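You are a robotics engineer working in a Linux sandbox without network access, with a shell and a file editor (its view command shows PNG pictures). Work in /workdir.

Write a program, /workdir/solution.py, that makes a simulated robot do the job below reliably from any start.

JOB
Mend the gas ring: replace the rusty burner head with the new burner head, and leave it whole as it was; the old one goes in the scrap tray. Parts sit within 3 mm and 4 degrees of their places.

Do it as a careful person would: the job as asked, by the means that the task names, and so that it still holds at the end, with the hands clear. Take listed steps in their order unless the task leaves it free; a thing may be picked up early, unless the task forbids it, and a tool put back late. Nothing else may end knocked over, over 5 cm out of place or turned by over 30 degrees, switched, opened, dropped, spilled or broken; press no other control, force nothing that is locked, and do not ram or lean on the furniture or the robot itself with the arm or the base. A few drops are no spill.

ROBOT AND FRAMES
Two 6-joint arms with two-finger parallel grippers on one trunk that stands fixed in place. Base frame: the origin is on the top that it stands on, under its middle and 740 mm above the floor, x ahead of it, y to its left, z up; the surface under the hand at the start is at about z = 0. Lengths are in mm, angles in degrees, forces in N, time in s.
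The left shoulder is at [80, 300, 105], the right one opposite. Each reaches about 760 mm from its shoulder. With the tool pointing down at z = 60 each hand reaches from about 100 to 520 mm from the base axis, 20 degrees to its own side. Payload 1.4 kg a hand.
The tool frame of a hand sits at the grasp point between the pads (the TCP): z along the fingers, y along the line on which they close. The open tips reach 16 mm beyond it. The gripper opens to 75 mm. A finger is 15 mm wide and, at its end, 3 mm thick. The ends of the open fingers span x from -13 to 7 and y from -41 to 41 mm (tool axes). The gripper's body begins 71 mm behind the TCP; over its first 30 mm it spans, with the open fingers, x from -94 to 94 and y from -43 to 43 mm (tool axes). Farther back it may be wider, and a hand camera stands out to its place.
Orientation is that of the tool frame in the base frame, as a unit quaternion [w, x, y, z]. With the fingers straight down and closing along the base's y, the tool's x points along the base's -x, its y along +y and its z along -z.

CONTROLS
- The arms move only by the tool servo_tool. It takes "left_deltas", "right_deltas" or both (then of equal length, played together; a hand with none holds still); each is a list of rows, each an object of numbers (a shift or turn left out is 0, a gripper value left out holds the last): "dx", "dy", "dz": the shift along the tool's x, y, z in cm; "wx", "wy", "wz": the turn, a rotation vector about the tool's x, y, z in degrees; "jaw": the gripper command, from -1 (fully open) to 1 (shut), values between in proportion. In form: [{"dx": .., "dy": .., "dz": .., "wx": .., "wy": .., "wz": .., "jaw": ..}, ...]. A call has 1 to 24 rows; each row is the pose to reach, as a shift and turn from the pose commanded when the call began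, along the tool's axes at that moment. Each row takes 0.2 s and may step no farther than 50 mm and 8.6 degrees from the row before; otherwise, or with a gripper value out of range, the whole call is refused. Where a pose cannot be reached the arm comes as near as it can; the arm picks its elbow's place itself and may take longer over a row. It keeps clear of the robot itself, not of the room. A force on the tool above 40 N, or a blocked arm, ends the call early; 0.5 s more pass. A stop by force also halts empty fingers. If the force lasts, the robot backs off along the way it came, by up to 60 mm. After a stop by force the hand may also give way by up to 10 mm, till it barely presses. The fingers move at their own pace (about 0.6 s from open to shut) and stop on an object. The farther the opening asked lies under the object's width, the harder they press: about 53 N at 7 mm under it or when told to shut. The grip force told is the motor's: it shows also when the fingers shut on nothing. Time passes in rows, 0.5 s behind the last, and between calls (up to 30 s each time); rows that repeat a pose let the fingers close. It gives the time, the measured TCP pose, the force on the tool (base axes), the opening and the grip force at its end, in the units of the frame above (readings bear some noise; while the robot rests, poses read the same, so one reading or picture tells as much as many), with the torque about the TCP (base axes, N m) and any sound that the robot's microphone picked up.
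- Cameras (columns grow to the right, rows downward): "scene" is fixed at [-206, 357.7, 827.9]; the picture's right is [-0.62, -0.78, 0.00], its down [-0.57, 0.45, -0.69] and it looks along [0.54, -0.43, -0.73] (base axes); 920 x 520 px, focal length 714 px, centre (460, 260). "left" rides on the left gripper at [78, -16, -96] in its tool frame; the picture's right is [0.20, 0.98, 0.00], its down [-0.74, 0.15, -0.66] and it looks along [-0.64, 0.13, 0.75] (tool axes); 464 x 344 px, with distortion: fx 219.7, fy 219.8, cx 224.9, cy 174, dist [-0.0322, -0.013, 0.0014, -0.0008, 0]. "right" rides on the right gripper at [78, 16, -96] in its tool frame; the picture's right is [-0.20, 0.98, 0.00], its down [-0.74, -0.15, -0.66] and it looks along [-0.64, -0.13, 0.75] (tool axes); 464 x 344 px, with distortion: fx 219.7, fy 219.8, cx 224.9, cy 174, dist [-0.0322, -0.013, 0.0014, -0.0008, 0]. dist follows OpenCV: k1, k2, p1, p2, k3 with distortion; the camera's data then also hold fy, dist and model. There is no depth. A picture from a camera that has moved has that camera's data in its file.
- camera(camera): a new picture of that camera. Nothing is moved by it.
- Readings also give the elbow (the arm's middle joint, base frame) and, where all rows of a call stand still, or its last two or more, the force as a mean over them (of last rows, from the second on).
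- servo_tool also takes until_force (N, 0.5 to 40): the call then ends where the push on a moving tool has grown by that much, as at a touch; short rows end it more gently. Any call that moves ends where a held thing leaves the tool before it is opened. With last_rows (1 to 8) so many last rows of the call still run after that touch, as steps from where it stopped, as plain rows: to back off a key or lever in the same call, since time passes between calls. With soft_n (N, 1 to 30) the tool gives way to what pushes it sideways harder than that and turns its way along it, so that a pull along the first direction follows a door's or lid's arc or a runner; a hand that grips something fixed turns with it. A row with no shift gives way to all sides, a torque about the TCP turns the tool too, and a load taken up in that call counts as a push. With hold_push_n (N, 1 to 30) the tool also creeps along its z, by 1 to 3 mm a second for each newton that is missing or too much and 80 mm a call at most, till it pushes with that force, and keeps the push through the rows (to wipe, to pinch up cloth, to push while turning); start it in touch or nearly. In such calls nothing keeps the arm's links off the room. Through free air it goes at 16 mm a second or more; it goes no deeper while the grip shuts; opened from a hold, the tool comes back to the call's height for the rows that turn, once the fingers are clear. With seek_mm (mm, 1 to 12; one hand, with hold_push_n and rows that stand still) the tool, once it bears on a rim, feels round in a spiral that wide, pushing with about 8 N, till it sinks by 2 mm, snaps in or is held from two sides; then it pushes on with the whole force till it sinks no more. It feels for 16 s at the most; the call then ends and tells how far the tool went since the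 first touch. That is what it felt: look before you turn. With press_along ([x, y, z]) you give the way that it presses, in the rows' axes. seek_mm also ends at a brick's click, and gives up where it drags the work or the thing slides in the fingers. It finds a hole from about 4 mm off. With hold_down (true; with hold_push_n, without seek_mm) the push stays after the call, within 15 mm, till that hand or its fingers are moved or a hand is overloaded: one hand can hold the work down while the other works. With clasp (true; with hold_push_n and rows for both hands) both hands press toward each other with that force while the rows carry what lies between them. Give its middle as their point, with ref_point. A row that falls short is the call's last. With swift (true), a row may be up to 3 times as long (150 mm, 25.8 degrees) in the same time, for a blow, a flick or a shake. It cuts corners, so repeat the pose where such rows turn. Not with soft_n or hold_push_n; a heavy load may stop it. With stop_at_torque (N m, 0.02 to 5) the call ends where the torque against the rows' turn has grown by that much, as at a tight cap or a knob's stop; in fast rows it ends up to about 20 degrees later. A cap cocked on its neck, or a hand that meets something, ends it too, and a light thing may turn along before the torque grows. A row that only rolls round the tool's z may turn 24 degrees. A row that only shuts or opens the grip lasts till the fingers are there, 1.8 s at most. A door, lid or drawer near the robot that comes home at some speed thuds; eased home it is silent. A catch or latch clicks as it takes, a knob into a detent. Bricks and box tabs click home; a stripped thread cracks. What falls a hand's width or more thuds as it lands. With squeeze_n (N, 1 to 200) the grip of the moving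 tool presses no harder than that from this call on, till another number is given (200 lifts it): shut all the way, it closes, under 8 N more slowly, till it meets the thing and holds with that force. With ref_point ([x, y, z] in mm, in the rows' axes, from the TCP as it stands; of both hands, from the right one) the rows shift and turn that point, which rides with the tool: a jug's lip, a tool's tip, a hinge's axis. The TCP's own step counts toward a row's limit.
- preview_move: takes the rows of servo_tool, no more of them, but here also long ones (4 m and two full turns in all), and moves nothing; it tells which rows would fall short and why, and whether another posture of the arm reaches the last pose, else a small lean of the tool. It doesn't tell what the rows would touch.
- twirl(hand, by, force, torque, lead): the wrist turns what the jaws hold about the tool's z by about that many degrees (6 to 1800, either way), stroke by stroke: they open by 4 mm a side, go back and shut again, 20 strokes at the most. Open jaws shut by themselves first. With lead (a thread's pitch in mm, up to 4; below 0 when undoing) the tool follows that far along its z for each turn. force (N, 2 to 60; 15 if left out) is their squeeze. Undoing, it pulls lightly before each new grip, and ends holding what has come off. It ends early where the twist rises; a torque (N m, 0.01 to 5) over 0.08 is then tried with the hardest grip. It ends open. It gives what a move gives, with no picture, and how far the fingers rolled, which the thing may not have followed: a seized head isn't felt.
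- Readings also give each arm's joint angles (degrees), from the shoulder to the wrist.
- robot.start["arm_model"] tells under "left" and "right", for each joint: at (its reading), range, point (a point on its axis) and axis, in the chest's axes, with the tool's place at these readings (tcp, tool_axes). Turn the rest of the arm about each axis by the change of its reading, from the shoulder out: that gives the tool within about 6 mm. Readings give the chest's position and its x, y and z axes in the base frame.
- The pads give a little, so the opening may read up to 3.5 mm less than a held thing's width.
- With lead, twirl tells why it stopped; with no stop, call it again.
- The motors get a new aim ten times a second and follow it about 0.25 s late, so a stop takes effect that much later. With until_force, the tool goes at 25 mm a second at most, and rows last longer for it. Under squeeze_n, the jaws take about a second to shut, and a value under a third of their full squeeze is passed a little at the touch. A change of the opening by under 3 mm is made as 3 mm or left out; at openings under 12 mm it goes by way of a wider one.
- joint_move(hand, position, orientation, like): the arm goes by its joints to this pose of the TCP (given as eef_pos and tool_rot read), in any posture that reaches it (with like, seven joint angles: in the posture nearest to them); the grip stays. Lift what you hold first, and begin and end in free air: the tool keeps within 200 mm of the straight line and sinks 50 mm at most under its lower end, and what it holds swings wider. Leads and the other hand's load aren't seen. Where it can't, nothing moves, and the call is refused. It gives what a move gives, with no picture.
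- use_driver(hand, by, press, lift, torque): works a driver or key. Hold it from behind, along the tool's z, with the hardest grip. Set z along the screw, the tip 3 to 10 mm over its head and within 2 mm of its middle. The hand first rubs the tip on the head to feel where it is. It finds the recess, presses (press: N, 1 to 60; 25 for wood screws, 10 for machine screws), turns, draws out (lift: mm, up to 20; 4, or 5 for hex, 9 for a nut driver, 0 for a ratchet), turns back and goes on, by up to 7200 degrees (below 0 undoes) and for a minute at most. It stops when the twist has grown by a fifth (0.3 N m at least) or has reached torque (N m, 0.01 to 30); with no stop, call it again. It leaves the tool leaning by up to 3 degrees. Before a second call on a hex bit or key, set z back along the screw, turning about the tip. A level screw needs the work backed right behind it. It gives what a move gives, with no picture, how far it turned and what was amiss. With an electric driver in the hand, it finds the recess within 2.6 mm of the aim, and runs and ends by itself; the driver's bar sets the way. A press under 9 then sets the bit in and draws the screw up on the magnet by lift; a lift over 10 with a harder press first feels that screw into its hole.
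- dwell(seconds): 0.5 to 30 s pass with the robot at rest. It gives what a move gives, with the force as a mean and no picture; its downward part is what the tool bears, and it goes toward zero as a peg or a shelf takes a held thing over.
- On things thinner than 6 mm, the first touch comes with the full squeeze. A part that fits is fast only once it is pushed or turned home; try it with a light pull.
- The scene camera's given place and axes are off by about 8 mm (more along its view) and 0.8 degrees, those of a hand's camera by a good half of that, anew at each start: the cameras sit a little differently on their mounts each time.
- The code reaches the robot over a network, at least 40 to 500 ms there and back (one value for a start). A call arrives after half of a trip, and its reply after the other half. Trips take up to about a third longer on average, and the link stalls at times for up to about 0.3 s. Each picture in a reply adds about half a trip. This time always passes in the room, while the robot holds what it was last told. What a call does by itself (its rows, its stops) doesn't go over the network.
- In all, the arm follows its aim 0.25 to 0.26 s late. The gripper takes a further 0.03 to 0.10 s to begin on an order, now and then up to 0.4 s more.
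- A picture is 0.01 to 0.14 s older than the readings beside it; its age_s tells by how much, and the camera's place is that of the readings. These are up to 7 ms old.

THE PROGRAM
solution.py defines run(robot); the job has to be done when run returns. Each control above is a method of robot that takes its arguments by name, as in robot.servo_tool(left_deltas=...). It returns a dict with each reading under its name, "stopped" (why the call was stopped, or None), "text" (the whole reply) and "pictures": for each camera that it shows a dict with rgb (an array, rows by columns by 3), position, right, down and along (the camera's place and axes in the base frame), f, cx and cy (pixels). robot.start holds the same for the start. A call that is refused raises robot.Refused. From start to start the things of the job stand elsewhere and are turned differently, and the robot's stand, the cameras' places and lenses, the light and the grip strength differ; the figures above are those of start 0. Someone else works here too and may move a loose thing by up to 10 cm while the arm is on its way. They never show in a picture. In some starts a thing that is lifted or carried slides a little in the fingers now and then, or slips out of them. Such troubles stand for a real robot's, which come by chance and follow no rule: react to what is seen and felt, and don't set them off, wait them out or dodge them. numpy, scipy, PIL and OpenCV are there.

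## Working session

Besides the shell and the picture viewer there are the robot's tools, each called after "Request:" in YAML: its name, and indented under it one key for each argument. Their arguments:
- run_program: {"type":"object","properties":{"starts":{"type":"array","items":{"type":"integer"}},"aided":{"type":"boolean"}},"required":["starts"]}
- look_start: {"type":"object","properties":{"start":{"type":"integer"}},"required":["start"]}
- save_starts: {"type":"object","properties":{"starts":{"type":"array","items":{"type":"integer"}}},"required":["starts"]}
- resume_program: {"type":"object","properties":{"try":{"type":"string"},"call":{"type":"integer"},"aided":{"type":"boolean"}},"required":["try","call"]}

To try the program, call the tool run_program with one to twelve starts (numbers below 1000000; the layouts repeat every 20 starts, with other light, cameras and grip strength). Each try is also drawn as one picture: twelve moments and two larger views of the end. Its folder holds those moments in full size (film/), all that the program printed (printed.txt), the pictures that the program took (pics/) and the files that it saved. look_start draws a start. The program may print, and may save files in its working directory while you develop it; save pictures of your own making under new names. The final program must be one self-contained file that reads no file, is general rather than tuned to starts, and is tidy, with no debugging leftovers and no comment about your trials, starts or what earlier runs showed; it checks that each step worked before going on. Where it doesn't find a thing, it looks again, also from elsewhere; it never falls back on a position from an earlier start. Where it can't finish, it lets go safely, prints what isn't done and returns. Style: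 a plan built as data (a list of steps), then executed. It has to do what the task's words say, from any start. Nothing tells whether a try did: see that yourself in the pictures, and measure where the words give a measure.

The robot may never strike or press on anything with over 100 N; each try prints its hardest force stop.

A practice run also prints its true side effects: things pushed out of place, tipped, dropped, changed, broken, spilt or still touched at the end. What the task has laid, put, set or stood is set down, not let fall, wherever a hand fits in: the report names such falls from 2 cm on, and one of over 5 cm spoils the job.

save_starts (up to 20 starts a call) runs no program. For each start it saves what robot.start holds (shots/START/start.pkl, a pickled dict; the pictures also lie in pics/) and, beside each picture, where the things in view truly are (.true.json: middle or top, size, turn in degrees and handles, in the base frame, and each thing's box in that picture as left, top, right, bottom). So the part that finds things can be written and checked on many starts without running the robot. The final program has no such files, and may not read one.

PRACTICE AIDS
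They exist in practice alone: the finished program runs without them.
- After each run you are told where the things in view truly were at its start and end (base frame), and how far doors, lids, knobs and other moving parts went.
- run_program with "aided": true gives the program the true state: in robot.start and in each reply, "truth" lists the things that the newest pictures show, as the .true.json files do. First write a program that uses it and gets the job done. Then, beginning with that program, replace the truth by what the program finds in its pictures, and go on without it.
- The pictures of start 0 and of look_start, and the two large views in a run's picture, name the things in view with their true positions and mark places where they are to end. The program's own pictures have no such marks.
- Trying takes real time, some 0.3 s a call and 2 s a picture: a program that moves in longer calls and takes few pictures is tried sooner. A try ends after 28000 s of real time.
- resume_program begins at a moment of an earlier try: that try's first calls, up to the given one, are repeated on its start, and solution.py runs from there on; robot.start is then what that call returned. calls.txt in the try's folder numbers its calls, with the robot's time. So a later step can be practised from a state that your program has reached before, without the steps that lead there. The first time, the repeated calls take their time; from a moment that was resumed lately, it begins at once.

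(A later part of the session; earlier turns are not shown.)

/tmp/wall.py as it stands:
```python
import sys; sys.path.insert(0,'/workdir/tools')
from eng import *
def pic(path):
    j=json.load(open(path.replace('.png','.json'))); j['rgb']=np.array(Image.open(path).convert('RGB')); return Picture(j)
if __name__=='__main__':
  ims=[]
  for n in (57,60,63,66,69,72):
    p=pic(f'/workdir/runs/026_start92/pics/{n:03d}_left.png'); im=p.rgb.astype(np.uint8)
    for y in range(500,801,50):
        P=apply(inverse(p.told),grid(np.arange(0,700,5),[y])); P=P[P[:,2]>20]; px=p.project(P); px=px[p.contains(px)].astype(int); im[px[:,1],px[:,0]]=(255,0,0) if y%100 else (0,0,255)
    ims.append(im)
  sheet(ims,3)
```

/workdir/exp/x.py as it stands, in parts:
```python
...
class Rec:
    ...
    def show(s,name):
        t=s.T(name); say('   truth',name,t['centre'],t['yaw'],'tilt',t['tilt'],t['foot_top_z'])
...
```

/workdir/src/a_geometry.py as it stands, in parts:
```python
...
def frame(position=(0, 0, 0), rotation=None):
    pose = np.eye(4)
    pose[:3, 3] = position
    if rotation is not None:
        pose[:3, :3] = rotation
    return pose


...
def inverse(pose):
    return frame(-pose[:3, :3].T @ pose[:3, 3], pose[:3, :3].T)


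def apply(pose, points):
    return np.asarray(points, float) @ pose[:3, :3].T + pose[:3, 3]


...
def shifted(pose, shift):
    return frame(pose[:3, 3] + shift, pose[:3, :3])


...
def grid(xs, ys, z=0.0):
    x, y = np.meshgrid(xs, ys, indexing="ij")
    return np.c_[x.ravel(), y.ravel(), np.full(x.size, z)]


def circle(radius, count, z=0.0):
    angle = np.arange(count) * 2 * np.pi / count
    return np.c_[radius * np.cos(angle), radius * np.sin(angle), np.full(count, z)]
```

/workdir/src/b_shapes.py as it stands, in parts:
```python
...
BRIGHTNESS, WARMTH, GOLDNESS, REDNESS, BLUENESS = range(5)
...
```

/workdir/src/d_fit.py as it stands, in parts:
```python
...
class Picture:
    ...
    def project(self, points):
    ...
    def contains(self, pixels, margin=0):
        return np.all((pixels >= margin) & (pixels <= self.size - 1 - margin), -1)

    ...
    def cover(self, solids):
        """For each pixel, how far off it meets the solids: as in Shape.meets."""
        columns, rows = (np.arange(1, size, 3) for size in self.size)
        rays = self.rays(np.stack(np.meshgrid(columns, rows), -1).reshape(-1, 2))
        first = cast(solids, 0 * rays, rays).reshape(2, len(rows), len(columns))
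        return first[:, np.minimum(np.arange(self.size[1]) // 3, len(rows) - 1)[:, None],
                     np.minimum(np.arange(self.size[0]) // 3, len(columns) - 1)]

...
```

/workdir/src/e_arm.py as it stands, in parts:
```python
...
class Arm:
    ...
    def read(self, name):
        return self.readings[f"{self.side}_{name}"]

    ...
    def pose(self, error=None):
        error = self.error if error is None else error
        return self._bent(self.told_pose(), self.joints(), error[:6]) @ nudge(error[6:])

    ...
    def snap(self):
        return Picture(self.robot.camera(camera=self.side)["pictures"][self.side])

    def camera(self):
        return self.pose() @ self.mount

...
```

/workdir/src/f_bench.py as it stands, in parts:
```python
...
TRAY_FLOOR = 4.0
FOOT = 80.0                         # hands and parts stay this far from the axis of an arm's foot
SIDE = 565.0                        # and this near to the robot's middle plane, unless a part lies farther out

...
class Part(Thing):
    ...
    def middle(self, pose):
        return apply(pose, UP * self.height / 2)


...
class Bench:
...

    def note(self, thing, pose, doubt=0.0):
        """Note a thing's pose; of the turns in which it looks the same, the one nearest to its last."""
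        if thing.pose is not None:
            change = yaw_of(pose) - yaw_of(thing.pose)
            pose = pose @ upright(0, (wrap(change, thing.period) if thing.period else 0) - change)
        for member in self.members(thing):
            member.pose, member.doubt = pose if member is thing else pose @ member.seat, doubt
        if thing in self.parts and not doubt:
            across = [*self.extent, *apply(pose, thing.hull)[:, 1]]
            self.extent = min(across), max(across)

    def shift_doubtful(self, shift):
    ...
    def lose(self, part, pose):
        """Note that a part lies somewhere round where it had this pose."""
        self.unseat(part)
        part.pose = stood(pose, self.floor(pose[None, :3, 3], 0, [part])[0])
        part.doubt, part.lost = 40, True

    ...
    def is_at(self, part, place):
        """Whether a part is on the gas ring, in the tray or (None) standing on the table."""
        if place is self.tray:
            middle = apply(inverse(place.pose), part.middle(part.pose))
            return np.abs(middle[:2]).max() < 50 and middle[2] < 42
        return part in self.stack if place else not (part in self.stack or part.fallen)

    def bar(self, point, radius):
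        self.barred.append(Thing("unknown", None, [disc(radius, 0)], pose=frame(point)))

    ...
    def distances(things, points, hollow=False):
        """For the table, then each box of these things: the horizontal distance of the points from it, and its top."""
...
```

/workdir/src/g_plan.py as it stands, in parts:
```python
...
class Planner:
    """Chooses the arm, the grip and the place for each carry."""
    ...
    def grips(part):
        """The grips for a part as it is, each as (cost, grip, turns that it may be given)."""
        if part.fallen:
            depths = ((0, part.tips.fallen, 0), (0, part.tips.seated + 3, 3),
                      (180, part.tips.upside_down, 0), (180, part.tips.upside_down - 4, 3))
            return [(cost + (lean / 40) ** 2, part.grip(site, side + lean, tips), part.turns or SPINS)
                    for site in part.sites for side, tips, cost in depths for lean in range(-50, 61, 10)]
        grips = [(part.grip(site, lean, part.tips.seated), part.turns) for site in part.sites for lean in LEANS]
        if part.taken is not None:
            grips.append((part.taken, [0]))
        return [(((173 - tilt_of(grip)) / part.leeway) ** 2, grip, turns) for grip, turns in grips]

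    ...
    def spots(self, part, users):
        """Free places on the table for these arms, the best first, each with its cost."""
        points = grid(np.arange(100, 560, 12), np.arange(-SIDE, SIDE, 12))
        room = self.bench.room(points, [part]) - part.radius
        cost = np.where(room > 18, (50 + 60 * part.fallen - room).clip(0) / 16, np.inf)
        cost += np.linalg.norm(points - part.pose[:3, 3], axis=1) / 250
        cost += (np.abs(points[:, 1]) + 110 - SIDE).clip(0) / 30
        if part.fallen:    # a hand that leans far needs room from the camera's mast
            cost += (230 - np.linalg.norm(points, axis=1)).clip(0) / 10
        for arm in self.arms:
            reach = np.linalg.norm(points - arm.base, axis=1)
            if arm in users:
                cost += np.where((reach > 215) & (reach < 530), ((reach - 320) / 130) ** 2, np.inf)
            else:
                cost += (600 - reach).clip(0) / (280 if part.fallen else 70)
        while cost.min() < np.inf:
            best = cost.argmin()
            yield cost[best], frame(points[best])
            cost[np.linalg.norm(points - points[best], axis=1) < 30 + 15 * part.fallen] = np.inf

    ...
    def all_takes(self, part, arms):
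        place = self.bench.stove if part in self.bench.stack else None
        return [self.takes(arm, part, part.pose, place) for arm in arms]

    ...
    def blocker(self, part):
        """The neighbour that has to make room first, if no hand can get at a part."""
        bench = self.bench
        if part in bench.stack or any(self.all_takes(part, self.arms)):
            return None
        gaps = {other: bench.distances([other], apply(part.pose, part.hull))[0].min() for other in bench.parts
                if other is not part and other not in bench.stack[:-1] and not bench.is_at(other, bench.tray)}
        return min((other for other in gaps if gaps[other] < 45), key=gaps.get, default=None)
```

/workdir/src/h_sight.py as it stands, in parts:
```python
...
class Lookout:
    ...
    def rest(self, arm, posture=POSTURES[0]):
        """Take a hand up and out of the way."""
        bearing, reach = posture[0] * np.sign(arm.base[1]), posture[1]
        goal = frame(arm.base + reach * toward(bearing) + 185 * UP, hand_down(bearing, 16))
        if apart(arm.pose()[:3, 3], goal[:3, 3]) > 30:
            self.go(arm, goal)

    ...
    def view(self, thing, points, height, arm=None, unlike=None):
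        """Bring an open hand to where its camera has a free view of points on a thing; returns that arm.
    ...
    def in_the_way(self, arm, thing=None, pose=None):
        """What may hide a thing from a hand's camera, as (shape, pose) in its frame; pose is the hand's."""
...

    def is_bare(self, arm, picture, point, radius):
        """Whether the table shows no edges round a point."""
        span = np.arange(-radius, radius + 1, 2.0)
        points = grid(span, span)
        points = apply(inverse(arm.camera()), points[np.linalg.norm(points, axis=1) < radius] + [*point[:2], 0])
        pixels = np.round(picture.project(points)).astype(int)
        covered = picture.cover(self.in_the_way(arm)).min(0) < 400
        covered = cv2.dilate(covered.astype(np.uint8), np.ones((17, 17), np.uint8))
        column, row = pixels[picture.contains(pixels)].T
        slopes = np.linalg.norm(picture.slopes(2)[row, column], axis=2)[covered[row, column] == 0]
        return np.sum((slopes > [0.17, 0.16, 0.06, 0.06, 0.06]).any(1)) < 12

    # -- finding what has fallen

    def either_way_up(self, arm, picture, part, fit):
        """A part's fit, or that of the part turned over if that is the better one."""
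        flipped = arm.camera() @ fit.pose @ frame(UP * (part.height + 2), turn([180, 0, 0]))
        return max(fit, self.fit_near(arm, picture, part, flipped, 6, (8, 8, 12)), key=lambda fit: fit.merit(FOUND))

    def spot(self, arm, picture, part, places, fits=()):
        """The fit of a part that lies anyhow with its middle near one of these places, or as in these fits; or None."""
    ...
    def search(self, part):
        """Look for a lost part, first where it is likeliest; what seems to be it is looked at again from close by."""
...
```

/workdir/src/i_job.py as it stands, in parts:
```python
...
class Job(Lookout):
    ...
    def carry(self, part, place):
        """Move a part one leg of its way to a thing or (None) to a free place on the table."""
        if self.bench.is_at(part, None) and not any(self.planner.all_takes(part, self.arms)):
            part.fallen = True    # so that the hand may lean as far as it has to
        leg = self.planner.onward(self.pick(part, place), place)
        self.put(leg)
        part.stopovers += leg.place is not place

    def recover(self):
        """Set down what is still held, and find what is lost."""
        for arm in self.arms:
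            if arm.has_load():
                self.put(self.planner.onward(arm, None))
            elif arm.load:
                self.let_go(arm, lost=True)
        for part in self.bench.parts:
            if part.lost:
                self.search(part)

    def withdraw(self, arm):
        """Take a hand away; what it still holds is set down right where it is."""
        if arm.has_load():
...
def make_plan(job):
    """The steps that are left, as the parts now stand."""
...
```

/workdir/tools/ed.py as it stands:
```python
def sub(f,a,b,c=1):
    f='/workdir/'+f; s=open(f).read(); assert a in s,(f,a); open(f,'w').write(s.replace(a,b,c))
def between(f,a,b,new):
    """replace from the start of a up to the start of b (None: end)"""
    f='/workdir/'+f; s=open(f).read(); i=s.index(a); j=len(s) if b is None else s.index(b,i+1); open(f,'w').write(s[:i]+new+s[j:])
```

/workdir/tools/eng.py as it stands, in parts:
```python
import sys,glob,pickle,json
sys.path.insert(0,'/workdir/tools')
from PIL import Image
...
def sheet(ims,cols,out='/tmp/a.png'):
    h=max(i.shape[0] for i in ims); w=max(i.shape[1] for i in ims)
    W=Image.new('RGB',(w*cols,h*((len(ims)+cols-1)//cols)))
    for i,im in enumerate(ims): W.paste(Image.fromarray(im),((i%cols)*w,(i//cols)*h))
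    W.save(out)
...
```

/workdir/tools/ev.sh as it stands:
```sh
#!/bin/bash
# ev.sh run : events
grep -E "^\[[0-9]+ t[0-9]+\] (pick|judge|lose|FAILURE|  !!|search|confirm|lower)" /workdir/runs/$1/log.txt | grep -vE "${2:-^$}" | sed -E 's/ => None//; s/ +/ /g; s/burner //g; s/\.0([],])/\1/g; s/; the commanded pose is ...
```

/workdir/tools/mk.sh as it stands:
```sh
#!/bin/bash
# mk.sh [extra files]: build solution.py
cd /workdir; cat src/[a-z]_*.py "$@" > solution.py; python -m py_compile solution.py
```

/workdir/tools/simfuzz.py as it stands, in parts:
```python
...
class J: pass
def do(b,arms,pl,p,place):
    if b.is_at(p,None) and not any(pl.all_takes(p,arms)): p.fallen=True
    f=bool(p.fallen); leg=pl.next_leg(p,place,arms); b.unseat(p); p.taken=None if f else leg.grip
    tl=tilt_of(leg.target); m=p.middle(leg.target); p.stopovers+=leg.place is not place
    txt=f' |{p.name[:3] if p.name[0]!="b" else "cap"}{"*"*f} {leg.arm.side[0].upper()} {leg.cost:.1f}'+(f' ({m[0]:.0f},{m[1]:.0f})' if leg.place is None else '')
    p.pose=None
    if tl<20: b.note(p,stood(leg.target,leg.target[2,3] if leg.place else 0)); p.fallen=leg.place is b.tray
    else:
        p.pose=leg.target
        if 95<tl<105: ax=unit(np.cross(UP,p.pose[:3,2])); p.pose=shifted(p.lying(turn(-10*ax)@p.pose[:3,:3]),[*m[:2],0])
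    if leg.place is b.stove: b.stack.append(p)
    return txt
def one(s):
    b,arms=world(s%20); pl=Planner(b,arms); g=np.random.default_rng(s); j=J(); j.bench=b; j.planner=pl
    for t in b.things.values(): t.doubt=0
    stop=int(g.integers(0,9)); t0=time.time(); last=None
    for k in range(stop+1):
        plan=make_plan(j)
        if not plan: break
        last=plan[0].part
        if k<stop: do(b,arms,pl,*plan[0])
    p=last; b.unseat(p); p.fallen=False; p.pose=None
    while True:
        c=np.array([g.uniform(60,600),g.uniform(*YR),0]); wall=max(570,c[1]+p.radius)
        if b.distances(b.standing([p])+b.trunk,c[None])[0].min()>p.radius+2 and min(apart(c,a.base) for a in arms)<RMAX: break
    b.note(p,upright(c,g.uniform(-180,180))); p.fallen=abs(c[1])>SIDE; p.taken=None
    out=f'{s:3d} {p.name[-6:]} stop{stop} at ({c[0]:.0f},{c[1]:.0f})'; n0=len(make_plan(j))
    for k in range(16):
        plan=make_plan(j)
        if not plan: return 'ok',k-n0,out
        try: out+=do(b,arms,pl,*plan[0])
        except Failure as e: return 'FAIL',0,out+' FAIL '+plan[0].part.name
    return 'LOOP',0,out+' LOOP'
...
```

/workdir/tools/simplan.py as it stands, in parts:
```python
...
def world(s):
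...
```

```bash
cd /workdir/tools; export OMP_NUM_THREADS=1 OPENBLAS_NUM_THREADS=1; cat > /tmp/e.py <<'E'
import sys; sys.path.insert(0,'/workdir/tools')
from ed import *
f='src/f_bench.py'
sub(f,'''and this near to the robot's middle plane, unless a part lies farther out''','''and this near to its middle plane, unless the table is seen to go farther''')
sub(f,'''FOOT = 80.0                         # hands and parts stay this far from the axis of an arm's foot
SIDE = 565.0                        # and this near to its middle plane,''','''FOOT = 80.0                         # hands and parts stay this far from the axis of an arm's foot
SIDE = 565.0                        # and this near to the plane y = 0,''')
sub(f,'''        if thing in self.parts and not doubt:
            across = [*self.extent, *apply(pose, thing.hull)[:, 1]]
            self.extent = min(across), max(across)
''','')
sub(f,'''    def bar(self, point, radius):
''','''    def widen(self, sides):
        self.extent = min(*self.extent, *sides), max(*self.extent, *sides)

    def bar(self, point, radius):
''')
f='src/h_sight.py'
between(f,'''    def is_bare(self''','''    # -- finding what has fallen''','''    def slopes_at(self, arm, picture, points):
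        """How steeply a picture's channels change at points on the table; nan where those do not show."""
        pixels = np.round(picture.project(apply(inverse(arm.camera()), points))).astype(int)
        covered = picture.cover(self.in_the_way(arm)).min(0) < 400
        covered = cv2.dilate(covered.astype(np.uint8), np.ones((17, 17), np.uint8))
        column, row = pixels.clip(0, picture.size - 1).T
        shows = picture.contains(pixels) & (covered[row, column] == 0)
        return np.where(shows[:, None], np.linalg.norm(picture.slopes(2)[row, column], axis=2), np.nan)

    def is_bare(self, arm, picture, point, radius):
        """Whether the table shows no edges round a point."""
        span = np.arange(-radius, radius + 1, 2.0)
        points = grid(span, span)
        slopes = self.slopes_at(arm, picture, points[np.linalg.norm(points, axis=1) < radius] + [*point[:2], 0])
        return np.sum((slopes > [0.17, 0.16, 0.06, 0.06, 0.06]).any(1)) < 12

    def gauge_side(self, part):
        """If a part lies near a side, see how far the table goes on beyond it."""
        x, y = part.middle(part.pose)[:2]
        sides = y + np.copysign(np.arange(0, part.radius + 110, 3), y)
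        if not self.bench.extent[0] < sides[-1] < self.bench.extent[1]:
            points = grid(x + np.arange(-100, 101, 4), sides)
            arm = self.view(part, points[::23], 90)
            slopes = self.slopes_at(arm, arm.snap(), points)[:, WARMTH].reshape(-1, len(sides))
            even = (slopes < 0.022).sum(0) > np.maximum(8, 2 * (slopes > 0.022).sum(0))
            self.bench.widen([*sides[np.logical_and.accumulate(even)], *apply(part.pose, part.hull)[:, 1]])

''')
f='src/i_job.py'
sub(f,'''        if self.bench.is_at(part, None) and not any(self.planner.all_takes(part, self.arms)):
            part.fallen = True    # so that the hand may lean as far as it has to
''','''        if part.fallen:
            self.gauge_side(part)
''')
sub(f,'''            if part.lost:
                self.search(part)
''','''            if part.lost:
                self.search(part)
            if self.bench.is_at(part, None) and not (part.doubt or any(self.planner.all_takes(part, self.arms))):
                part.fallen = True    # only a hand that leans as for a fallen part can get at it
''')
f='src/g_plan.py'
sub(f,'''        if part.fallen:    # a hand that leans far needs room from the camera's mast
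            cost += (230 - np.linalg.norm(points, axis=1)).clip(0) / 10
''','''        if part.fallen:    # a hand that leans far needs room from the camera's mast
            cost += (230 - np.linalg.norm(points, axis=1)).clip(0) / 10
        cost += (150 + part.radius - self.bench.distances(self.bench.strays(part), points)[0].min(0)).clip(0) / 10
''')
between(f,'''        gaps = {other: bench.distances''',None,'''        loose = [other for other in bench.parts
                 if other is not part and other not in bench.stack[:-1] and not bench.is_at(other, bench.tray)]
        gaps = {other: bench.distances([other], apply(part.pose, part.hull))[0].min() for other in loose}
        return min((other for other in gaps if gaps[other] < 45), key=gaps.get, default=None)
''')
f='src/f_bench.py'
sub(f,'''    def note(self, thing''','''    def strays(self, but=None):
        """The parts that have fallen and are yet to be stood up."""
        return [part for part in self.parts if part.fallen and part is not but and not self.is_at(part, self.tray)]

    def note(self, thing''')
E
python /tmp/e.py; cat > /tmp/e2.py <<'E'
import sys; sys.path.insert(0,'/workdir/tools')
from ed import *
f='tools/simfuzz.py'
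sub(f,'''    if b.is_at(p,None) and not any(pl.all_takes(p,arms)): p.fallen=True
''','''    if p.fallen:
        y=p.middle(p.pose)[1]; b.widen([*apply(p.pose,p.hull)[:,1],min(b.wall-8,y+p.radius+108) if y>0 else y])
''')
sub(f,'''def one(s):''','''def plan_of(j):
    b=j.bench
    for p in b.parts:
        if b.is_at(p,None) and not (p.doubt or any(j.planner.all_takes(p,j.planner.arms))): p.fallen=True
    return make_plan(j)
def one(s):''')
sub(f,'plan=make_plan(j)','plan=plan_of(j)',9)
sub(f,'''    stop=int(''','''    b.wall=np.random.default_rng(s+5000).uniform(620,830)
    stop=int(''')
sub(f,'''; wall=max(570,c[1]+p.radius)''','')
sub(f,'''and min(apart''','''and c[1]+p.radius<b.wall and min(apart''')
sub(f,'''at ({c[0]:.0f},{c[1]:.0f})\'''','''at ({c[0]:.0f},{c[1]:.0f}) wall {b.wall:.0f}\'''')
E
python /tmp/e2.py; time python simfuzz.py 0 300
```

```text
 50 er cap stop7 at (510,103) wall 737 FAIL burner cap
 83 er cap stop6 at (84,192) wall 807 FAIL burner cap
202 er cap stop1 at (431,-170) wall 785 |fla L 3.5 (196,467) |rus L 1.5 (136,-25) |rus R 0.3 |new R 2.7 (136,-25) |new L 2.0 |fla L 0.9 |cap R 2.2 (232,-61) |cap L 2.3 |pan L 0.7
[(('FAIL', 0), 2), (('ok', 0), 197), (('ok', 1), 78), (('ok', 2), 22), (('ok', 3), 1)]
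real	3m4.884s
user	6m4.995s
sys	0m0.881s
```

```bash
cd /workdir/tools; export OMP_NUM_THREADS=1 OPENBLAS_NUM_THREADS=1; cat > /tmp/norm.py <<'E'
import sys; sys.path.insert(0,'/workdir/tools'); sys.argv=sys.argv[:1]
from simfuzz import *
def norm(s):
    b,arms=world(s); pl=Planner(b,arms); j=J(); j.bench=b; j.planner=pl; b.wall=700; out=f'{s}'; t0=time.time()
    for k in range(16):
        plan=plan_of(j)
        if not plan: return out+f' {time.time()-t0:.1f}s'
        try: out+=do(b,arms,pl,*plan[0])
        except Failure: return out+' FAIL'
    return out+' LOOP'
for r in Pool(2).imap(norm,range(0,200)):
    if '*' in r or 'FAIL' in r or 'LOOP' in r or r.split()[0] in('0','2','15'): print(r)
E
time python /tmp/norm.py; python simflip.py 0 20 '(1,6,2,1,6,5,1)'
```

```text
0 |pan L 2.1 (340,431) |cap L 1.7 (484,335) |fla L 4.8 (520,443) |rus L 1.9 (292,-37) |rus R 0.3 |new L 0.0 |fla L 1.7 |cap L 0.0 |pan L 0.3 1.0s
2 |pan L 1.9 (364,383) |cap L 3.0 (220,455) |fla L 6.1 (520,383) |rus L 1.5 (136,-25) |rus R 0.3 |new R 1.5 (136,-25) |new L 1.5 |fla L 1.7 |cap L 1.0 |pan L 0.7 2.3s
15 |pan L 7.8 (304,-1) |cap L 1.8 (388,455) |fla L 2.6 (232,467) |rus L 4.6 (184,-121) |rus R 0.3 |new L 1.4 |fla L 0.9 |cap L 0.7 |pan L 2.8 0.8s
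70 FAIL
 0  cap1 (435,327,0) |L 40 t100 l40/40 (508,395) |L 15 t15 l41/36 (340,-49) 2s
 1  cap6 (385,144,62) |R 33 t100 l40/41 (244,-181) |L 12 t15 l41/38 (172,-157) 4s
 2 ring2 (450,281,0) |L 32 t100 l40/57 (208,-133) |R 5 t0 l51/40 (208,-133) 4s
 3  cap1 (283,435,0) |L 34 t100 l40/43 (556,395) |L 12 t15 l36/45 (508,455) 2s
 4  cap6 (380,311,58) |L 29 t90 l50/40 (220,-73) |R 7 t15 l40/35 (220,-73) 4s
 5 ring5 (230,330,0) |L 30 t90 l40/56 (220,-157) |R 6 t0 l51/40 (256,-181) 4s
 6  cap1 (286,236,62) |L 33 t90 l50/44 (328,-121) |R 7 t15 l44/35 (292,-397) 6s
 7  cap1 (368,200,62) |R 40 t100 l40/41 (376,-385) |R 10 t15 l40/35 (268,-433) 4s
 8  cap6 (329,-134,0) |R 28 t100 l40/41 (328,-313) |R 7 t15 l40/44 (364,-241) 3s
 9 ring2 (545,443,0) |L 29 t100 l40/57 (556,395) |L 11 t15 l61/46 (556,443) 3s
10  cap1 (189,450,0) |L 30 t100 l40/43 (256,-157) |R 8 t15 l44/35 (256,-157) 2s
11  cap6 (253,417,0) |L 33 t100 l40/43 (184,-145) |R 10 t15 l44/36 (268,-193) 3s
12 ring5 (215,30,0) |R 21 t90 l40/51 (232,-25) |R 5 t0 l50/40 (388,-409) 8s
13  cap1 (417,303,0) |L 46 t100 l40/40 (484,239) |L 18 t15 l40/35 (484,239) 3s
14  cap1 (472,358,0) |L 40 t100 l40/43 (292,-157) |R 8 t15 l44/38 (268,-433) 3s
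15  cap6 (360,420,0) |L 56 t180 l10/10 (472,443) |L 41 t100 l40/40 (196,-121) |R 12 t15 l36/45 (328,-361) 4s
16 ring2 (193,298,0) |L 37 t90 l40/51 (184,-157) |R 9 t15 l30/47 (304,-409) 3s
17  cap1 (419,222,0) |L 42 t100 l40/43 (304,-169) |R 8 t15 l44/35 (256,-433) 3s
18  cap6 (256,183,0) |L 38 t100 l40/40 (448,407) |L 12 t15 l41/35 (232,443) 3s
19 ring5 (190,478,0) |L 27 t90 l40/51 (220,-73) |R 6 t0 l50/40 (220,-73) 4s
real	1m36.217s
user	3m9.320s
sys	0m0.797s
```

```bash
cd /workdir; cat exp/dbg.py; cat exp/inj.py; cat exp/flip.py
```

```text
import pickle, traceback, time as _time
np.set_printoptions(precision=1,suppress=True,linewidth=220)
INJECT=[0,0,()]; RNG=[None]
LOG=[]; OUT=open('log.txt','w'); REC=[None]
def say(*a): print(f'[{REC[0].n} t{REC[0].clock:.0f}]',*a,file=OUT,flush=True)
class Rec:
    def __init__(s,r): s.r=r; s.start=r.start; s.Refused=r.Refused; s.truth=r.start.get('truth'); s.n=RESUME[0]['n'] if RESUME[0] else 0; s.clock=0; LOG.extend([('start',dict(r.start))]+[('x',{})]*s.n)
    def __getattr__(s,k):
        def f(**kw):
            cut=None
            for a in JOB[0].arms if JOB[0] and k=='servo_tool' and INJECT[1] else ():
                rows=kw.get(a.side+'_deltas')
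                if rows and a.has_load() and 'jaw' not in rows[0] and (not INJECT[2] or a.load.name in INJECT[2]) and not a.load.fallen:
                    hit=np.flatnonzero(RNG[0].random(len(rows))<INJECT[0])
                    if len(hit) and len(rows)>4: cut=a; kw={a.side+'_deltas':rows[:hit[0]+1]}
            if cut:
                s.r.servo_tool(**kw); s.r.servo_tool(**{cut.side+'_deltas':[{'jaw':float(1-(cut.load.width+14)/37.6)}]*2}); s.n+=2; LOG.extend([('x',{})]*2)
                kw={cut.side+'_deltas':[{'jaw':1.0}]*2}
            rep=getattr(s.r,k)(**kw); s.n+=1
            if cut: INJECT[1]-=1; rep=dict(rep); rep['stopped']='INJECTED drop'; print('injected',cut.load.name,(cut.pose()@cut.held)[:3,3].round())
            s.truth0=0; s.truth=rep.get('truth',s.truth); s.clock=rep.get('clock',s.clock)
            extra=[x for x in rep if 'reach' in x or 'sound' in x or 'heard' in x]
            if rep.get('stopped') or extra: say('  !!',k,rep.get('stopped'),{x:rep[x] for x in extra})
            LOG.append((k,{**rep,'_args':kw})); return rep
        return f
def _truth(name):
    t=[t for t in (REC[0].truth or []) if t['name']==name and 'centre' in t]
    return f"truth {t[0]['centre']} yaw {t[0]['yaw']} tilt {t[0]['tilt']} z {t[0]['foot_top_z']}" if t else ''
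def _fmt(x):
    if isinstance(x,(Thing,)): return x.name
    if isinstance(x,Arm): return x.side
    if isinstance(x,(Picture,)) or isinstance(x,np.ndarray) and x.ndim==2 and x.shape!=(4,4): return ''
    if isinstance(x,tuple): return ','.join(map(_fmt,x))
    if isinstance(x,Leg): return f'Leg({x.cost:.1f} {x.arm.side} lean {180-tilt_of(x.grip):.0f} -> {x.place.name if x.place else x.target[:2,3]} tilt {tilt_of(x.target):.0f})'
    if isinstance(x,Fit): return f'Fit({x.score:.2f} n{x.count} w{np.linalg.eigvalsh(x.weight[:2,:2])[0]:.0f})'
    if isinstance(x,np.ndarray) and x.shape==(4,4): return f'{x[:3,3]} yaw{heading(x[:3,0]):.1f} tilt{tilt_of(x):.1f}'
    if isinstance(x,(float,np.floating)): return f'{x:.2f}'
    if isinstance(x,list): return ','.join(map(_fmt,x))
    return str(x)
def _wrap(cls,name,after=None):
    if not hasattr(cls,name): return
    fn=getattr(cls,name)
    def g(self,*a,**k):
        CTX.append(name)
        try: r=fn(self,*a,**k)
        except Failure as e:
            if not getattr(e,'said',0): e.said=1; say('FAILURE in',name,e)
            raise
        finally: CTX.pop()
        if name!='fit_near' or CTX[-1:] in(['check'],['confirm']): say(name,*map(_fmt,a[:1] if name in('judge','confirm') else a),'=>',_fmt(r),after(self,*a) if after else '')
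        return r
    setattr(cls,name,g)
LAST=[None]; _hunt=hunt
def hunt(picture,shape,poses,reach,spread,others=(),keep=3):
    f=_hunt(picture,shape,poses,reach,spread,others,keep); LAST[0]=f
    if REC[0]: FITS.append((len(LOG)-1,_name(shape),f.pose,f.score,f.count,[(_name(o),p) for o,p in others],poses[0],spread,next((c for c in CTX[::-1] if c!='fit_near'),'')))
    return f
FITS=[]; CTX=[]; JOB=[None]
def _name(shape):
    for t in JOB[0].bench.things.values():
        if t.shape is shape: return t.name
    if len(shape.lathes)>=2: return ('stove',[(p.name) for p in JOB[0].bench.stack])
    return 'hand' if not len(shape.edges) else 'fingers'
_ji=Job.__init__
def _init(s,r): JOB[0]=s; _ji(s,r)
Job.__init__=_init
def _st(a): return f"at {a.pose()[:3,3]} F{a.read('force')} gap {a.read('finger_gap')}"
_wrap(Job,'find_anywhere',lambda s,t,*a:_fmt(t.pose) if t.pose is not None else '')
_wrap(Job,'recognise',lambda s,a,p,t:f'{_fmt(LAST[0])} {_fmt(t.pose)} resid {nudge_of(inverse(t.pose)@a.camera()@LAST[0].pose)} {_truth(t.name if t is not s.bench.stove else "gas ring")}')
_wrap(Job,'measure_load',lambda s,a,p:f'{_fmt(LAST[0])} {_fmt(a.pose()@a.held)} held {nudge_of(a.held)[:3]} gap {a.read("finger_gap")} {_truth(a.load.name)}')
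_wrap(Job,'lower',lambda s,a,t:_st(a)); _wrap(Job,'go',lambda s,a,g:_st(a)); _wrap(Job,'is_bare'); _wrap(Job,'pick'); _wrap(Job,'put'); _wrap(Job,'carry')
_wrap(Planner,'next_leg'); _wrap(Planner,'onward'); _wrap(Arm,'calibrate',lambda s,p:_fmt(LAST[0])); _wrap(Arm,'jaws',lambda s,g:_st(s)); _wrap(Arm,'settle')
for _n in ('check','search','confirm','let_go','spot','fit_near','line_up'): _wrap(Job,_n)
_wrap(Bench,'judge',lambda s,p,c,x:f"{'FALLEN' if p.fallen else 'seated' if p in s.stack else 'standing'} {nudge_of(inverse(s.target(p,s.stove))@c@x) if p in s.stack else p.middle(p.pose)} tilt {tilt_of(c@x):.0f} {_truth(p.name)}"); _wrap(Bench,'lose')
import copy
_mp=make_plan; RESUME=[None]
def snapshot(job):
    return dict(arms=[dict(error=a.error,doubt=a.doubt,mount=a.mount) for a in job.arms],stack=[p.name for p in job.bench.stack],
        things={n:{k:getattr(t,k) for k in('pose','doubt','fallen','lost','taken') if hasattr(t,k)} for n,t in job.bench.things.items()})
def restore(job,S):
    for a,d in zip(job.arms,S['arms']): a.__dict__.update(d)
    for n,d in S['things'].items(): job.bench.things[n].__dict__.update(d)
    job.bench.stack=[job.bench.things[n] for n in S['stack']]
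SNAPS={}
def make_plan(job):
    SNAPS[REC[0].n]=copy.deepcopy(snapshot(job)); pickle.dump(SNAPS,open('snaps.pkl','wb')); p=_mp(job); say('plan',_fmt([tuple(x) for x in p[:2]]),len(p)); return p
_gb=Job.get_bearings
Job.get_bearings=lambda s: restore(s,RESUME[0]['snap']) if RESUME[0] else _gb(s)
_run=run
def run(robot):
    if RESUME[0]:
        class _R:
            start={**RESUME[0]['start'],**robot.start,'arm_model':RESUME[0]['start']['arm_model'],'pictures':RESUME[0]['start']['pictures']}
            def __getattr__(s,k): return getattr(_robot,k)
        _robot,robot=robot,_R()
    REC[0]=Rec(robot); RNG[0]=np.random.default_rng(int(abs(robot.start['left_eef_pos'][0]*1000+robot.start['right_eef_pos'][2]*10)))
    try: _run(REC[0])
    except Exception:
        say(traceback.format_exc()); print(traceback.format_exc()[-400:])
    finally: pickle.dump(LOG,open('log.pkl','wb')); pickle.dump(FITS,open('fits.pkl','wb'))
INJECT[:]=[0.02,3,()]
_mp2=make_plan; PH=[0,0]; _S=SETTINGS
def make_plan(job):
    global SETTINGS
    b=job.bench
    if PH[0]==0 and len(b.stack)>1: return _mp2(job)
    PH[0]=max(PH[0],1); PH[1]+=1
    if PH[0]==1:
        for p in (b.things['flame ring'],b.things['burner cap']):
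            if tilt_of(p.pose)<150 and PH[1]<8:
                SETTINGS=((180,180,0),(165,180,3),(90,90,16),(100,90,19)); p.fallen=True; p.taken=None; _mp2(job); return [Step(p,None)]
        SETTINGS=_S; PH[0]=2; say('FLIPPED')
    return _mp2(job) if any(p.fallen for p in b.parts) else []
```

```bash
cd /workdir; export OMP_NUM_THREADS=1 OPENBLAS_NUM_THREADS=1; (cd tools; SRC=old/v8 python simplan.py 70 71); sed -i "s/for _n in ('check',/_wrap(Job,'gauge_side',lambda s,p:f'extent {np.array(s.bench.extent)}')\nfor _n in ('check',/" exp/dbg.py; sed -i "s/for k in('pose','doubt','fallen','lost','taken')/for k in('pose','doubt','fallen','lost','taken','stopovers')/" exp/dbg.py; sed -i 's/(pick|judge/(pick|gauge_side|judge/' tools/ev.sh; cat > exp/side.py <<'E'
_mp2=make_plan; PH=[0]; _spots=Planner.spots
def make_plan(job):
    b=job.bench; plan=_mp2(job); name=('burner cap','burner cap','flame ring')[int(RNG[0].integers(3))] if PH[0]==0 else PH[0]
    PH[0]=name
    if name!='done' and plan and plan[0].part.name==name and plan[0].part in b.stack:
        p=plan[0].part; pose=p.pose; p.pose=frame([230,550,0]); job.gauge_side(p); p.pose=pose
        PH[0]='done'
        def spots(s,part,users):
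            for d in range(65,140,5):
                for x in (230,200,260,170): yield d/2-30,frame([x,min(b.extent[1]-d,610),0])
        Planner.spots=spots
        try: job.carry(p,None)
        finally: Planner.spots=_spots
        print('placed',name,p.pose[:2,3].round(),'extent',round(b.extent[1]))
        job.rest(job.arms[0]); b.extent=-SIDE,SIDE; b.lose(p,shifted(p.pose,[20,-120,0])); job.recover(); plan=_mp2(job)
    return plan
E
tools/mk.sh exp/dbg.py exp/side.py
```

```text
70 FAIL pan support
```

Request:
run_program:
  starts: [92,85,96,100]
  aided: true

```text
start 92: the program ran to its end; ended at 383 s after 292 calls; force stops 0; side effects: none; picture: runs/028_start92/film.png
truly, at the start (base frame, mm): gas ring middle [314.0, 215.0, 39.0], turned -113.0 degrees; new burner head middle [379.0, -14.0, 17.0], turned -79.0 degrees; flame ring middle [303.0, 219.0, 94.0], turned -113.0 degrees; burner cap middle [303.0, 219.0, 99.0], turned -113.0 degrees; pan support middle [303.0, 219.0, 93.0], turned -113.0 degrees; rusty burner head middle [303.0, 219.0, 79.0], turned -113.0 degrees; scrap tray middle [247.0, -238.0, 16.0], turned -58.0 degrees; gas ring knob middle [171.0, 210.0, 34.0], turned to 0.0 degrees (shut 0.0, open 90.0); leaflet middle [586.0, 100.0, 133.0], turned -90.0 degrees
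truly, at the end (base frame, mm): gas ring middle [314.0, 215.0, 39.0], turned -113.0 degrees; new burner head middle [303.0, 218.0, 79.0], turned -51.0 degrees; flame ring middle [304.0, 219.0, 94.0], turned -106.0 degrees; burner cap middle [303.0, 219.0, 99.0], turned -115.0 degrees; pan support middle [304.0, 219.0, 93.0], turned -113.0 degrees; rusty burner head middle [247.0, -239.0, 21.0], turned 115.0 degrees; scrap tray top [247.0, -238.0, 4.0], turned -58.0 degrees; scrap tray middle [247.0, -238.0, 16.0], turned -58.0 degrees; gas ring knob middle [171.0, 210.0, 34.0], turned to 0.0 degrees (shut 0.0, open 90.0); leaflet middle [586.0, 100.0, 133.0], turned -90.0 degrees
truly, parts that move: gas ring knob turns from 0 (shut) to 90 (open) degrees: 0 at the start, 0 to 0 on the way, 0 at the end
placed burner cap [172. 612.] extent 676

start 85: the program ran to its end; ended at 448 s after 302 calls; force stops 0; side effects: none; picture: runs/028_start85/film.png
truly, at the start (base frame, mm): gas ring middle [286.0, 94.0, 39.0], turned -116.0 degrees; new burner head middle [381.0, -155.0, 17.0], turned 86.0 degrees; flame ring middle [275.0, 100.0, 94.0], turned -116.0 degrees; burner cap middle [275.0, 100.0, 99.0], turned -116.0 degrees; pan support middle [275.0, 100.0, 93.0], turned -116.0 degrees; rusty burner head middle [275.0, 100.0, 79.0], turned -116.0 degrees; scrap tray top [421.0, -341.0, 4.0], turned -89.0 degrees; scrap tray middle [421.0, -341.0, 16.0], turned -89.0 degrees; gas ring knob middle [143.0, 97.0, 34.0], turned to 0.0 degrees (shut 0.0, open 90.0); leaflet middle [582.0, 11.0, 133.0], turned -95.0 degrees
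truly, at the end (base frame, mm): gas ring middle [286.0, 94.0, 39.0], turned -116.0 degrees; new burner head middle [274.0, 100.0, 79.0], turned 124.0 degrees; flame ring middle [274.0, 99.0, 94.0], turned -109.0 degrees; burner cap middle [274.0, 100.0, 99.0], turned -118.0 degrees; pan support middle [275.0, 100.0, 93.0], turned -115.0 degrees; rusty burner head middle [422.0, -342.0, 21.0], turned 178.0 degrees; scrap tray top [421.0, -341.0, 4.0], turned -89.0 degrees; scrap tray middle [421.0, -341.0, 16.0], turned -89.0 degrees; gas ring knob middle [143.0, 97.0, 34.0], turned to 0.0 degrees (shut 0.0, open 90.0)
truly, parts that move: gas ring knob turns from 0 (shut) to 90 (open) degrees: 0 at the start, 0 to 0 on the way, 0 at the end
placed burner cap [171. 603.] extent 664

start 96: the program ran to its end; ended at 387 s after 281 calls; force stops 0; side effects: none; picture: runs/028_start96/film.png
truly, at the start (base frame, mm): gas ring middle [288.0, 107.0, 39.0], turned -51.0 degrees; new burner head middle [335.0, -157.0, 17.0], turned 150.0 degrees; flame ring middle [278.0, 99.0, 94.0], turned -51.0 degrees; burner cap middle [278.0, 99.0, 99.0], turned -51.0 degrees; pan support middle [278.0, 99.0, 93.0], turned -51.0 degrees; rusty burner head middle [278.0, 99.0, 79.0], turned -51.0 degrees; scrap tray top [507.0, -285.0, 4.0], turned -110.0 degrees; scrap tray middle [507.0, -285.0, 16.0], turned -110.0 degrees; leaflet middle [594.0, 132.0, 133.0], turned -92.0 degrees; gas ring knob middle [225.0, -22.0, 34.0], turned to 0.0 degrees (shut 0.0, open 90.0)
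truly, at the end (base frame, mm): gas ring middle [288.0, 107.0, 39.0], turned -51.0 degrees; new burner head middle [279.0, 100.0, 79.0], turned -178.0 degrees; flame ring middle [279.0, 100.0, 94.0], turned -50.0 degrees; burner cap middle [278.0, 100.0, 99.0], turned -51.0 degrees; pan support middle [280.0, 98.0, 93.0], turned -51.0 degrees; rusty burner head middle [510.0, -285.0, 21.0], turned -109.0 degrees; scrap tray top [507.0, -285.0, 4.0], turned -110.0 degrees; scrap tray middle [507.0, -285.0, 16.0], turned -110.0 degrees; gas ring knob middle [225.0, -22.0, 34.0], turned to 0.0 degrees (shut 0.0, open 90.0); leaflet middle [594.0, 132.0, 133.0], turned -92.0 degrees
truly, parts that move: gas ring knob turns from 0 (shut) to 90 (open) degrees: 0 at the start, 0 to 0 on the way, 0 at the end
Trouble: the left arm was stopped: stopped in row 7 (left hand): the held thing left the tool; the commanded pose is now the measured one.

start 100: the program ran to its end; ended at 433 s after 336 calls; force stops 0; side effects: none; picture: runs/028_start100/film.png
truly, at the start (base frame, mm): gas ring middle [327.0, 173.0, 39.0], turned -85.0 degrees; new burner head middle [158.0, -84.0, 17.0], turned -86.0 degrees; flame ring middle [315.0, 172.0, 94.0], turned -85.0 degrees; burner cap middle [315.0, 172.0, 99.0], turned -85.0 degrees; pan support middle [315.0, 172.0, 93.0], turned -85.0 degrees; rusty burner head middle [315.0, 172.0, 79.0], turned -85.0 degrees; scrap tray top [378.0, -206.0, 4.0], turned 93.0 degrees; scrap tray middle [378.0, -206.0, 16.0], turned 93.0 degrees; gas ring knob middle [203.0, 103.0, 34.0], turned to 0.0 degrees (shut 0.0, open 90.0); leaflet middle [615.0, 8.0, 133.0], turned -85.0 degrees
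truly, at the end (base frame, mm): gas ring middle [327.0, 173.0, 39.0], turned -85.0 degrees; new burner head middle [316.0, 172.0, 79.0], turned 8.0 degrees; flame ring middle [316.0, 173.0, 94.0], turned -80.0 degrees; burner cap middle [316.0, 172.0, 99.0], turned -80.0 degrees; pan support middle [316.0, 172.0, 93.0], turned -86.0 degrees; rusty burner head middle [377.0, -206.0, 21.0], turned -167.0 degrees; scrap tray top [378.0, -206.0, 4.0], turned 93.0 degrees; scrap tray middle [378.0, -206.0, 16.0], turned 93.0 degrees; gas ring knob middle [203.0, 103.0, 34.0], turned to 0.0 degrees (shut 0.0, open 90.0)
truly, parts that move: gas ring knob turns from 0 (shut) to 90 (open) degrees: 0 at the start, 0 to 0 on the way, 0 at the end
placed burner cap [171. 609.] extent 667
```

```bash
cd /workdir; export OMP_NUM_THREADS=1 OPENBLAS_NUM_THREADS=1; for s in 92 85 100; do tools/ev.sh 028_start$s 'lower|pick' | grep -E "gauge|search|confirm|FAIL|cap" | head -9; done; cd tools; cat > /tmp/w3.py <<'E'
exec(open('/tmp/wall.py').read().split("if __name__")[0])
ims=[]
for s,e in ((92,676),(85,664),(100,667)):
    p=pic(f'/workdir/runs/028_start{s}/pics/000_scene.png'); im=p.rgb.astype(np.uint8)
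    for y,col in ((e,(255,0,0)),(565,(0,0,255))):
        P=apply(inverse(p.told),grid(np.arange(-70,700,12),[y])); P=P[P[:,2]>20]; px=p.project(P); px=px[p.contains(px)].astype(int)
        for u in px: cv2.circle(im,tuple(map(int,u)),1,col,-1)
    ims.append(im)
sheet(ims,2)
E
python /tmp/w3.py
```

```text
[31 t56] gauge_side cap extent [-565. 676.]
[57 t88] judge cap standing [171.5 612.1 11. ] tilt 2 truth [178, 604, 11] yaw -8.0 tilt 0 z [0, 22]
[58 t92] lose cap [191.5 492.1 0. ] yaw-5.5 tilt0.0 
[62 t105] judge cap FALLEN [169.6 612.5 13.9] tilt 3 truth [178, 604, 11] yaw -8.0 tilt 0 z [0, 22]
[62 t105] confirm cap => True 
[62 t105] search cap 
[65 t118] gauge_side cap extent [-565. 729.5]
[92 t146] judge cap standing [184.7 491.2 11. ] tilt 1 truth [189, 484, 11] yaw -25.0 tilt 0 z [0, 22]
[262 t346] judge cap seated [ 0.6 0.2 2.1 4.2 -1. -0. ] tilt 4 truth [303, 219, 99] yaw -115.0 tilt 0 z [88, 110]
[35 t73] gauge_side cap extent [-565. 664.]
[65 t115] judge cap standing [170.6 603.4 11. ] tilt 2 truth [153, 603, 11] yaw 13.0 tilt 0 z [0, 22]
[66 t119] lose cap [190.6 483.4 0. ] yaw14.0 tilt0.0 
[70 t132] judge cap FALLEN [168.3 601.7 11.4] tilt 2 truth [153, 603, 11] yaw 13.0 tilt 0 z [0, 22]
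[70 t132] confirm cap => True 
[70 t132] search cap 
[73 t140] gauge_side cap extent [-565. 667.7]
[106 t180] judge cap standing [198. 469.9 11. ] tilt 2 truth [182, 469, 11] yaw 18.0 tilt 0 z [0, 22]
[268 t397] judge cap seated [ 0.4 -0.5 2.3 3.5 -2.4 0. ] tilt 4 truth [274, 100, 99] yaw -118.0 tilt 0 z [88, 110]
[41 t71] gauge_side cap extent [-565. 667.]
[70 t105] judge cap standing [170.8 608.8 11. ] tilt 2 truth [156, 605, 11] yaw 31.0 tilt 0 z [0, 22]
[71 t109] lose cap [190.8 488.8 0. ] yaw-149.8 tilt0.0 
[75 t122] judge cap FALLEN [170.5 607.4 11.4] tilt 2 truth [156, 605, 11] yaw 31.0 tilt 0 z [0, 22]
[75 t122] confirm cap => True 
[75 t122] search cap 
[78 t136] gauge_side cap extent [-565. 676.4]
[107 t167] judge cap standing [138. 506.2 11. ] tilt 3 truth [120, 502, 11] yaw -36.0 tilt 0 z [0, 22]
[298 t391] judge cap seated [-1.5 -0.9 2.2 -5.5 -0.2 -0. ] tilt 6 truth [316, 172, 99] yaw -80.0 tilt 0 z [88, 110]
```

View /tmp/a.png

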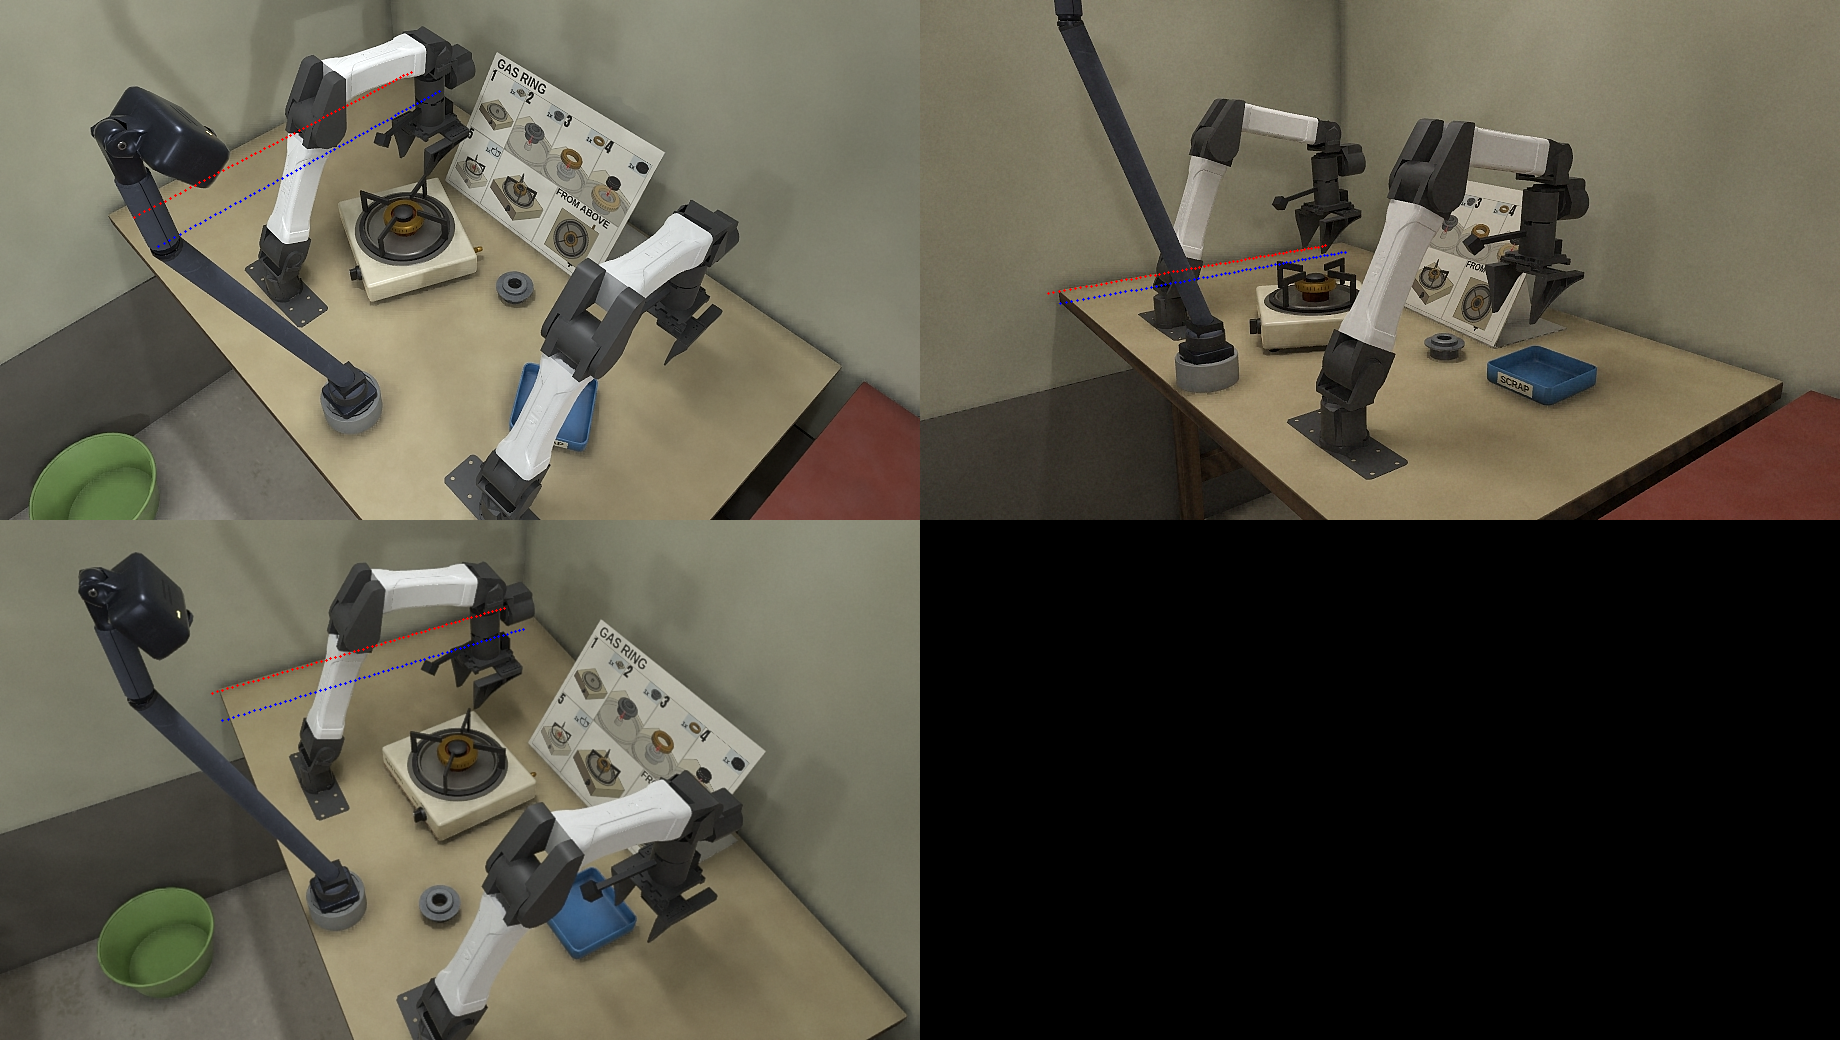

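```bash
cd /workdir; cp -r src old/v9; tools/mk.sh exp/dbg.py; awk 'length>120' src/*.py
```

```text
(no output)
```

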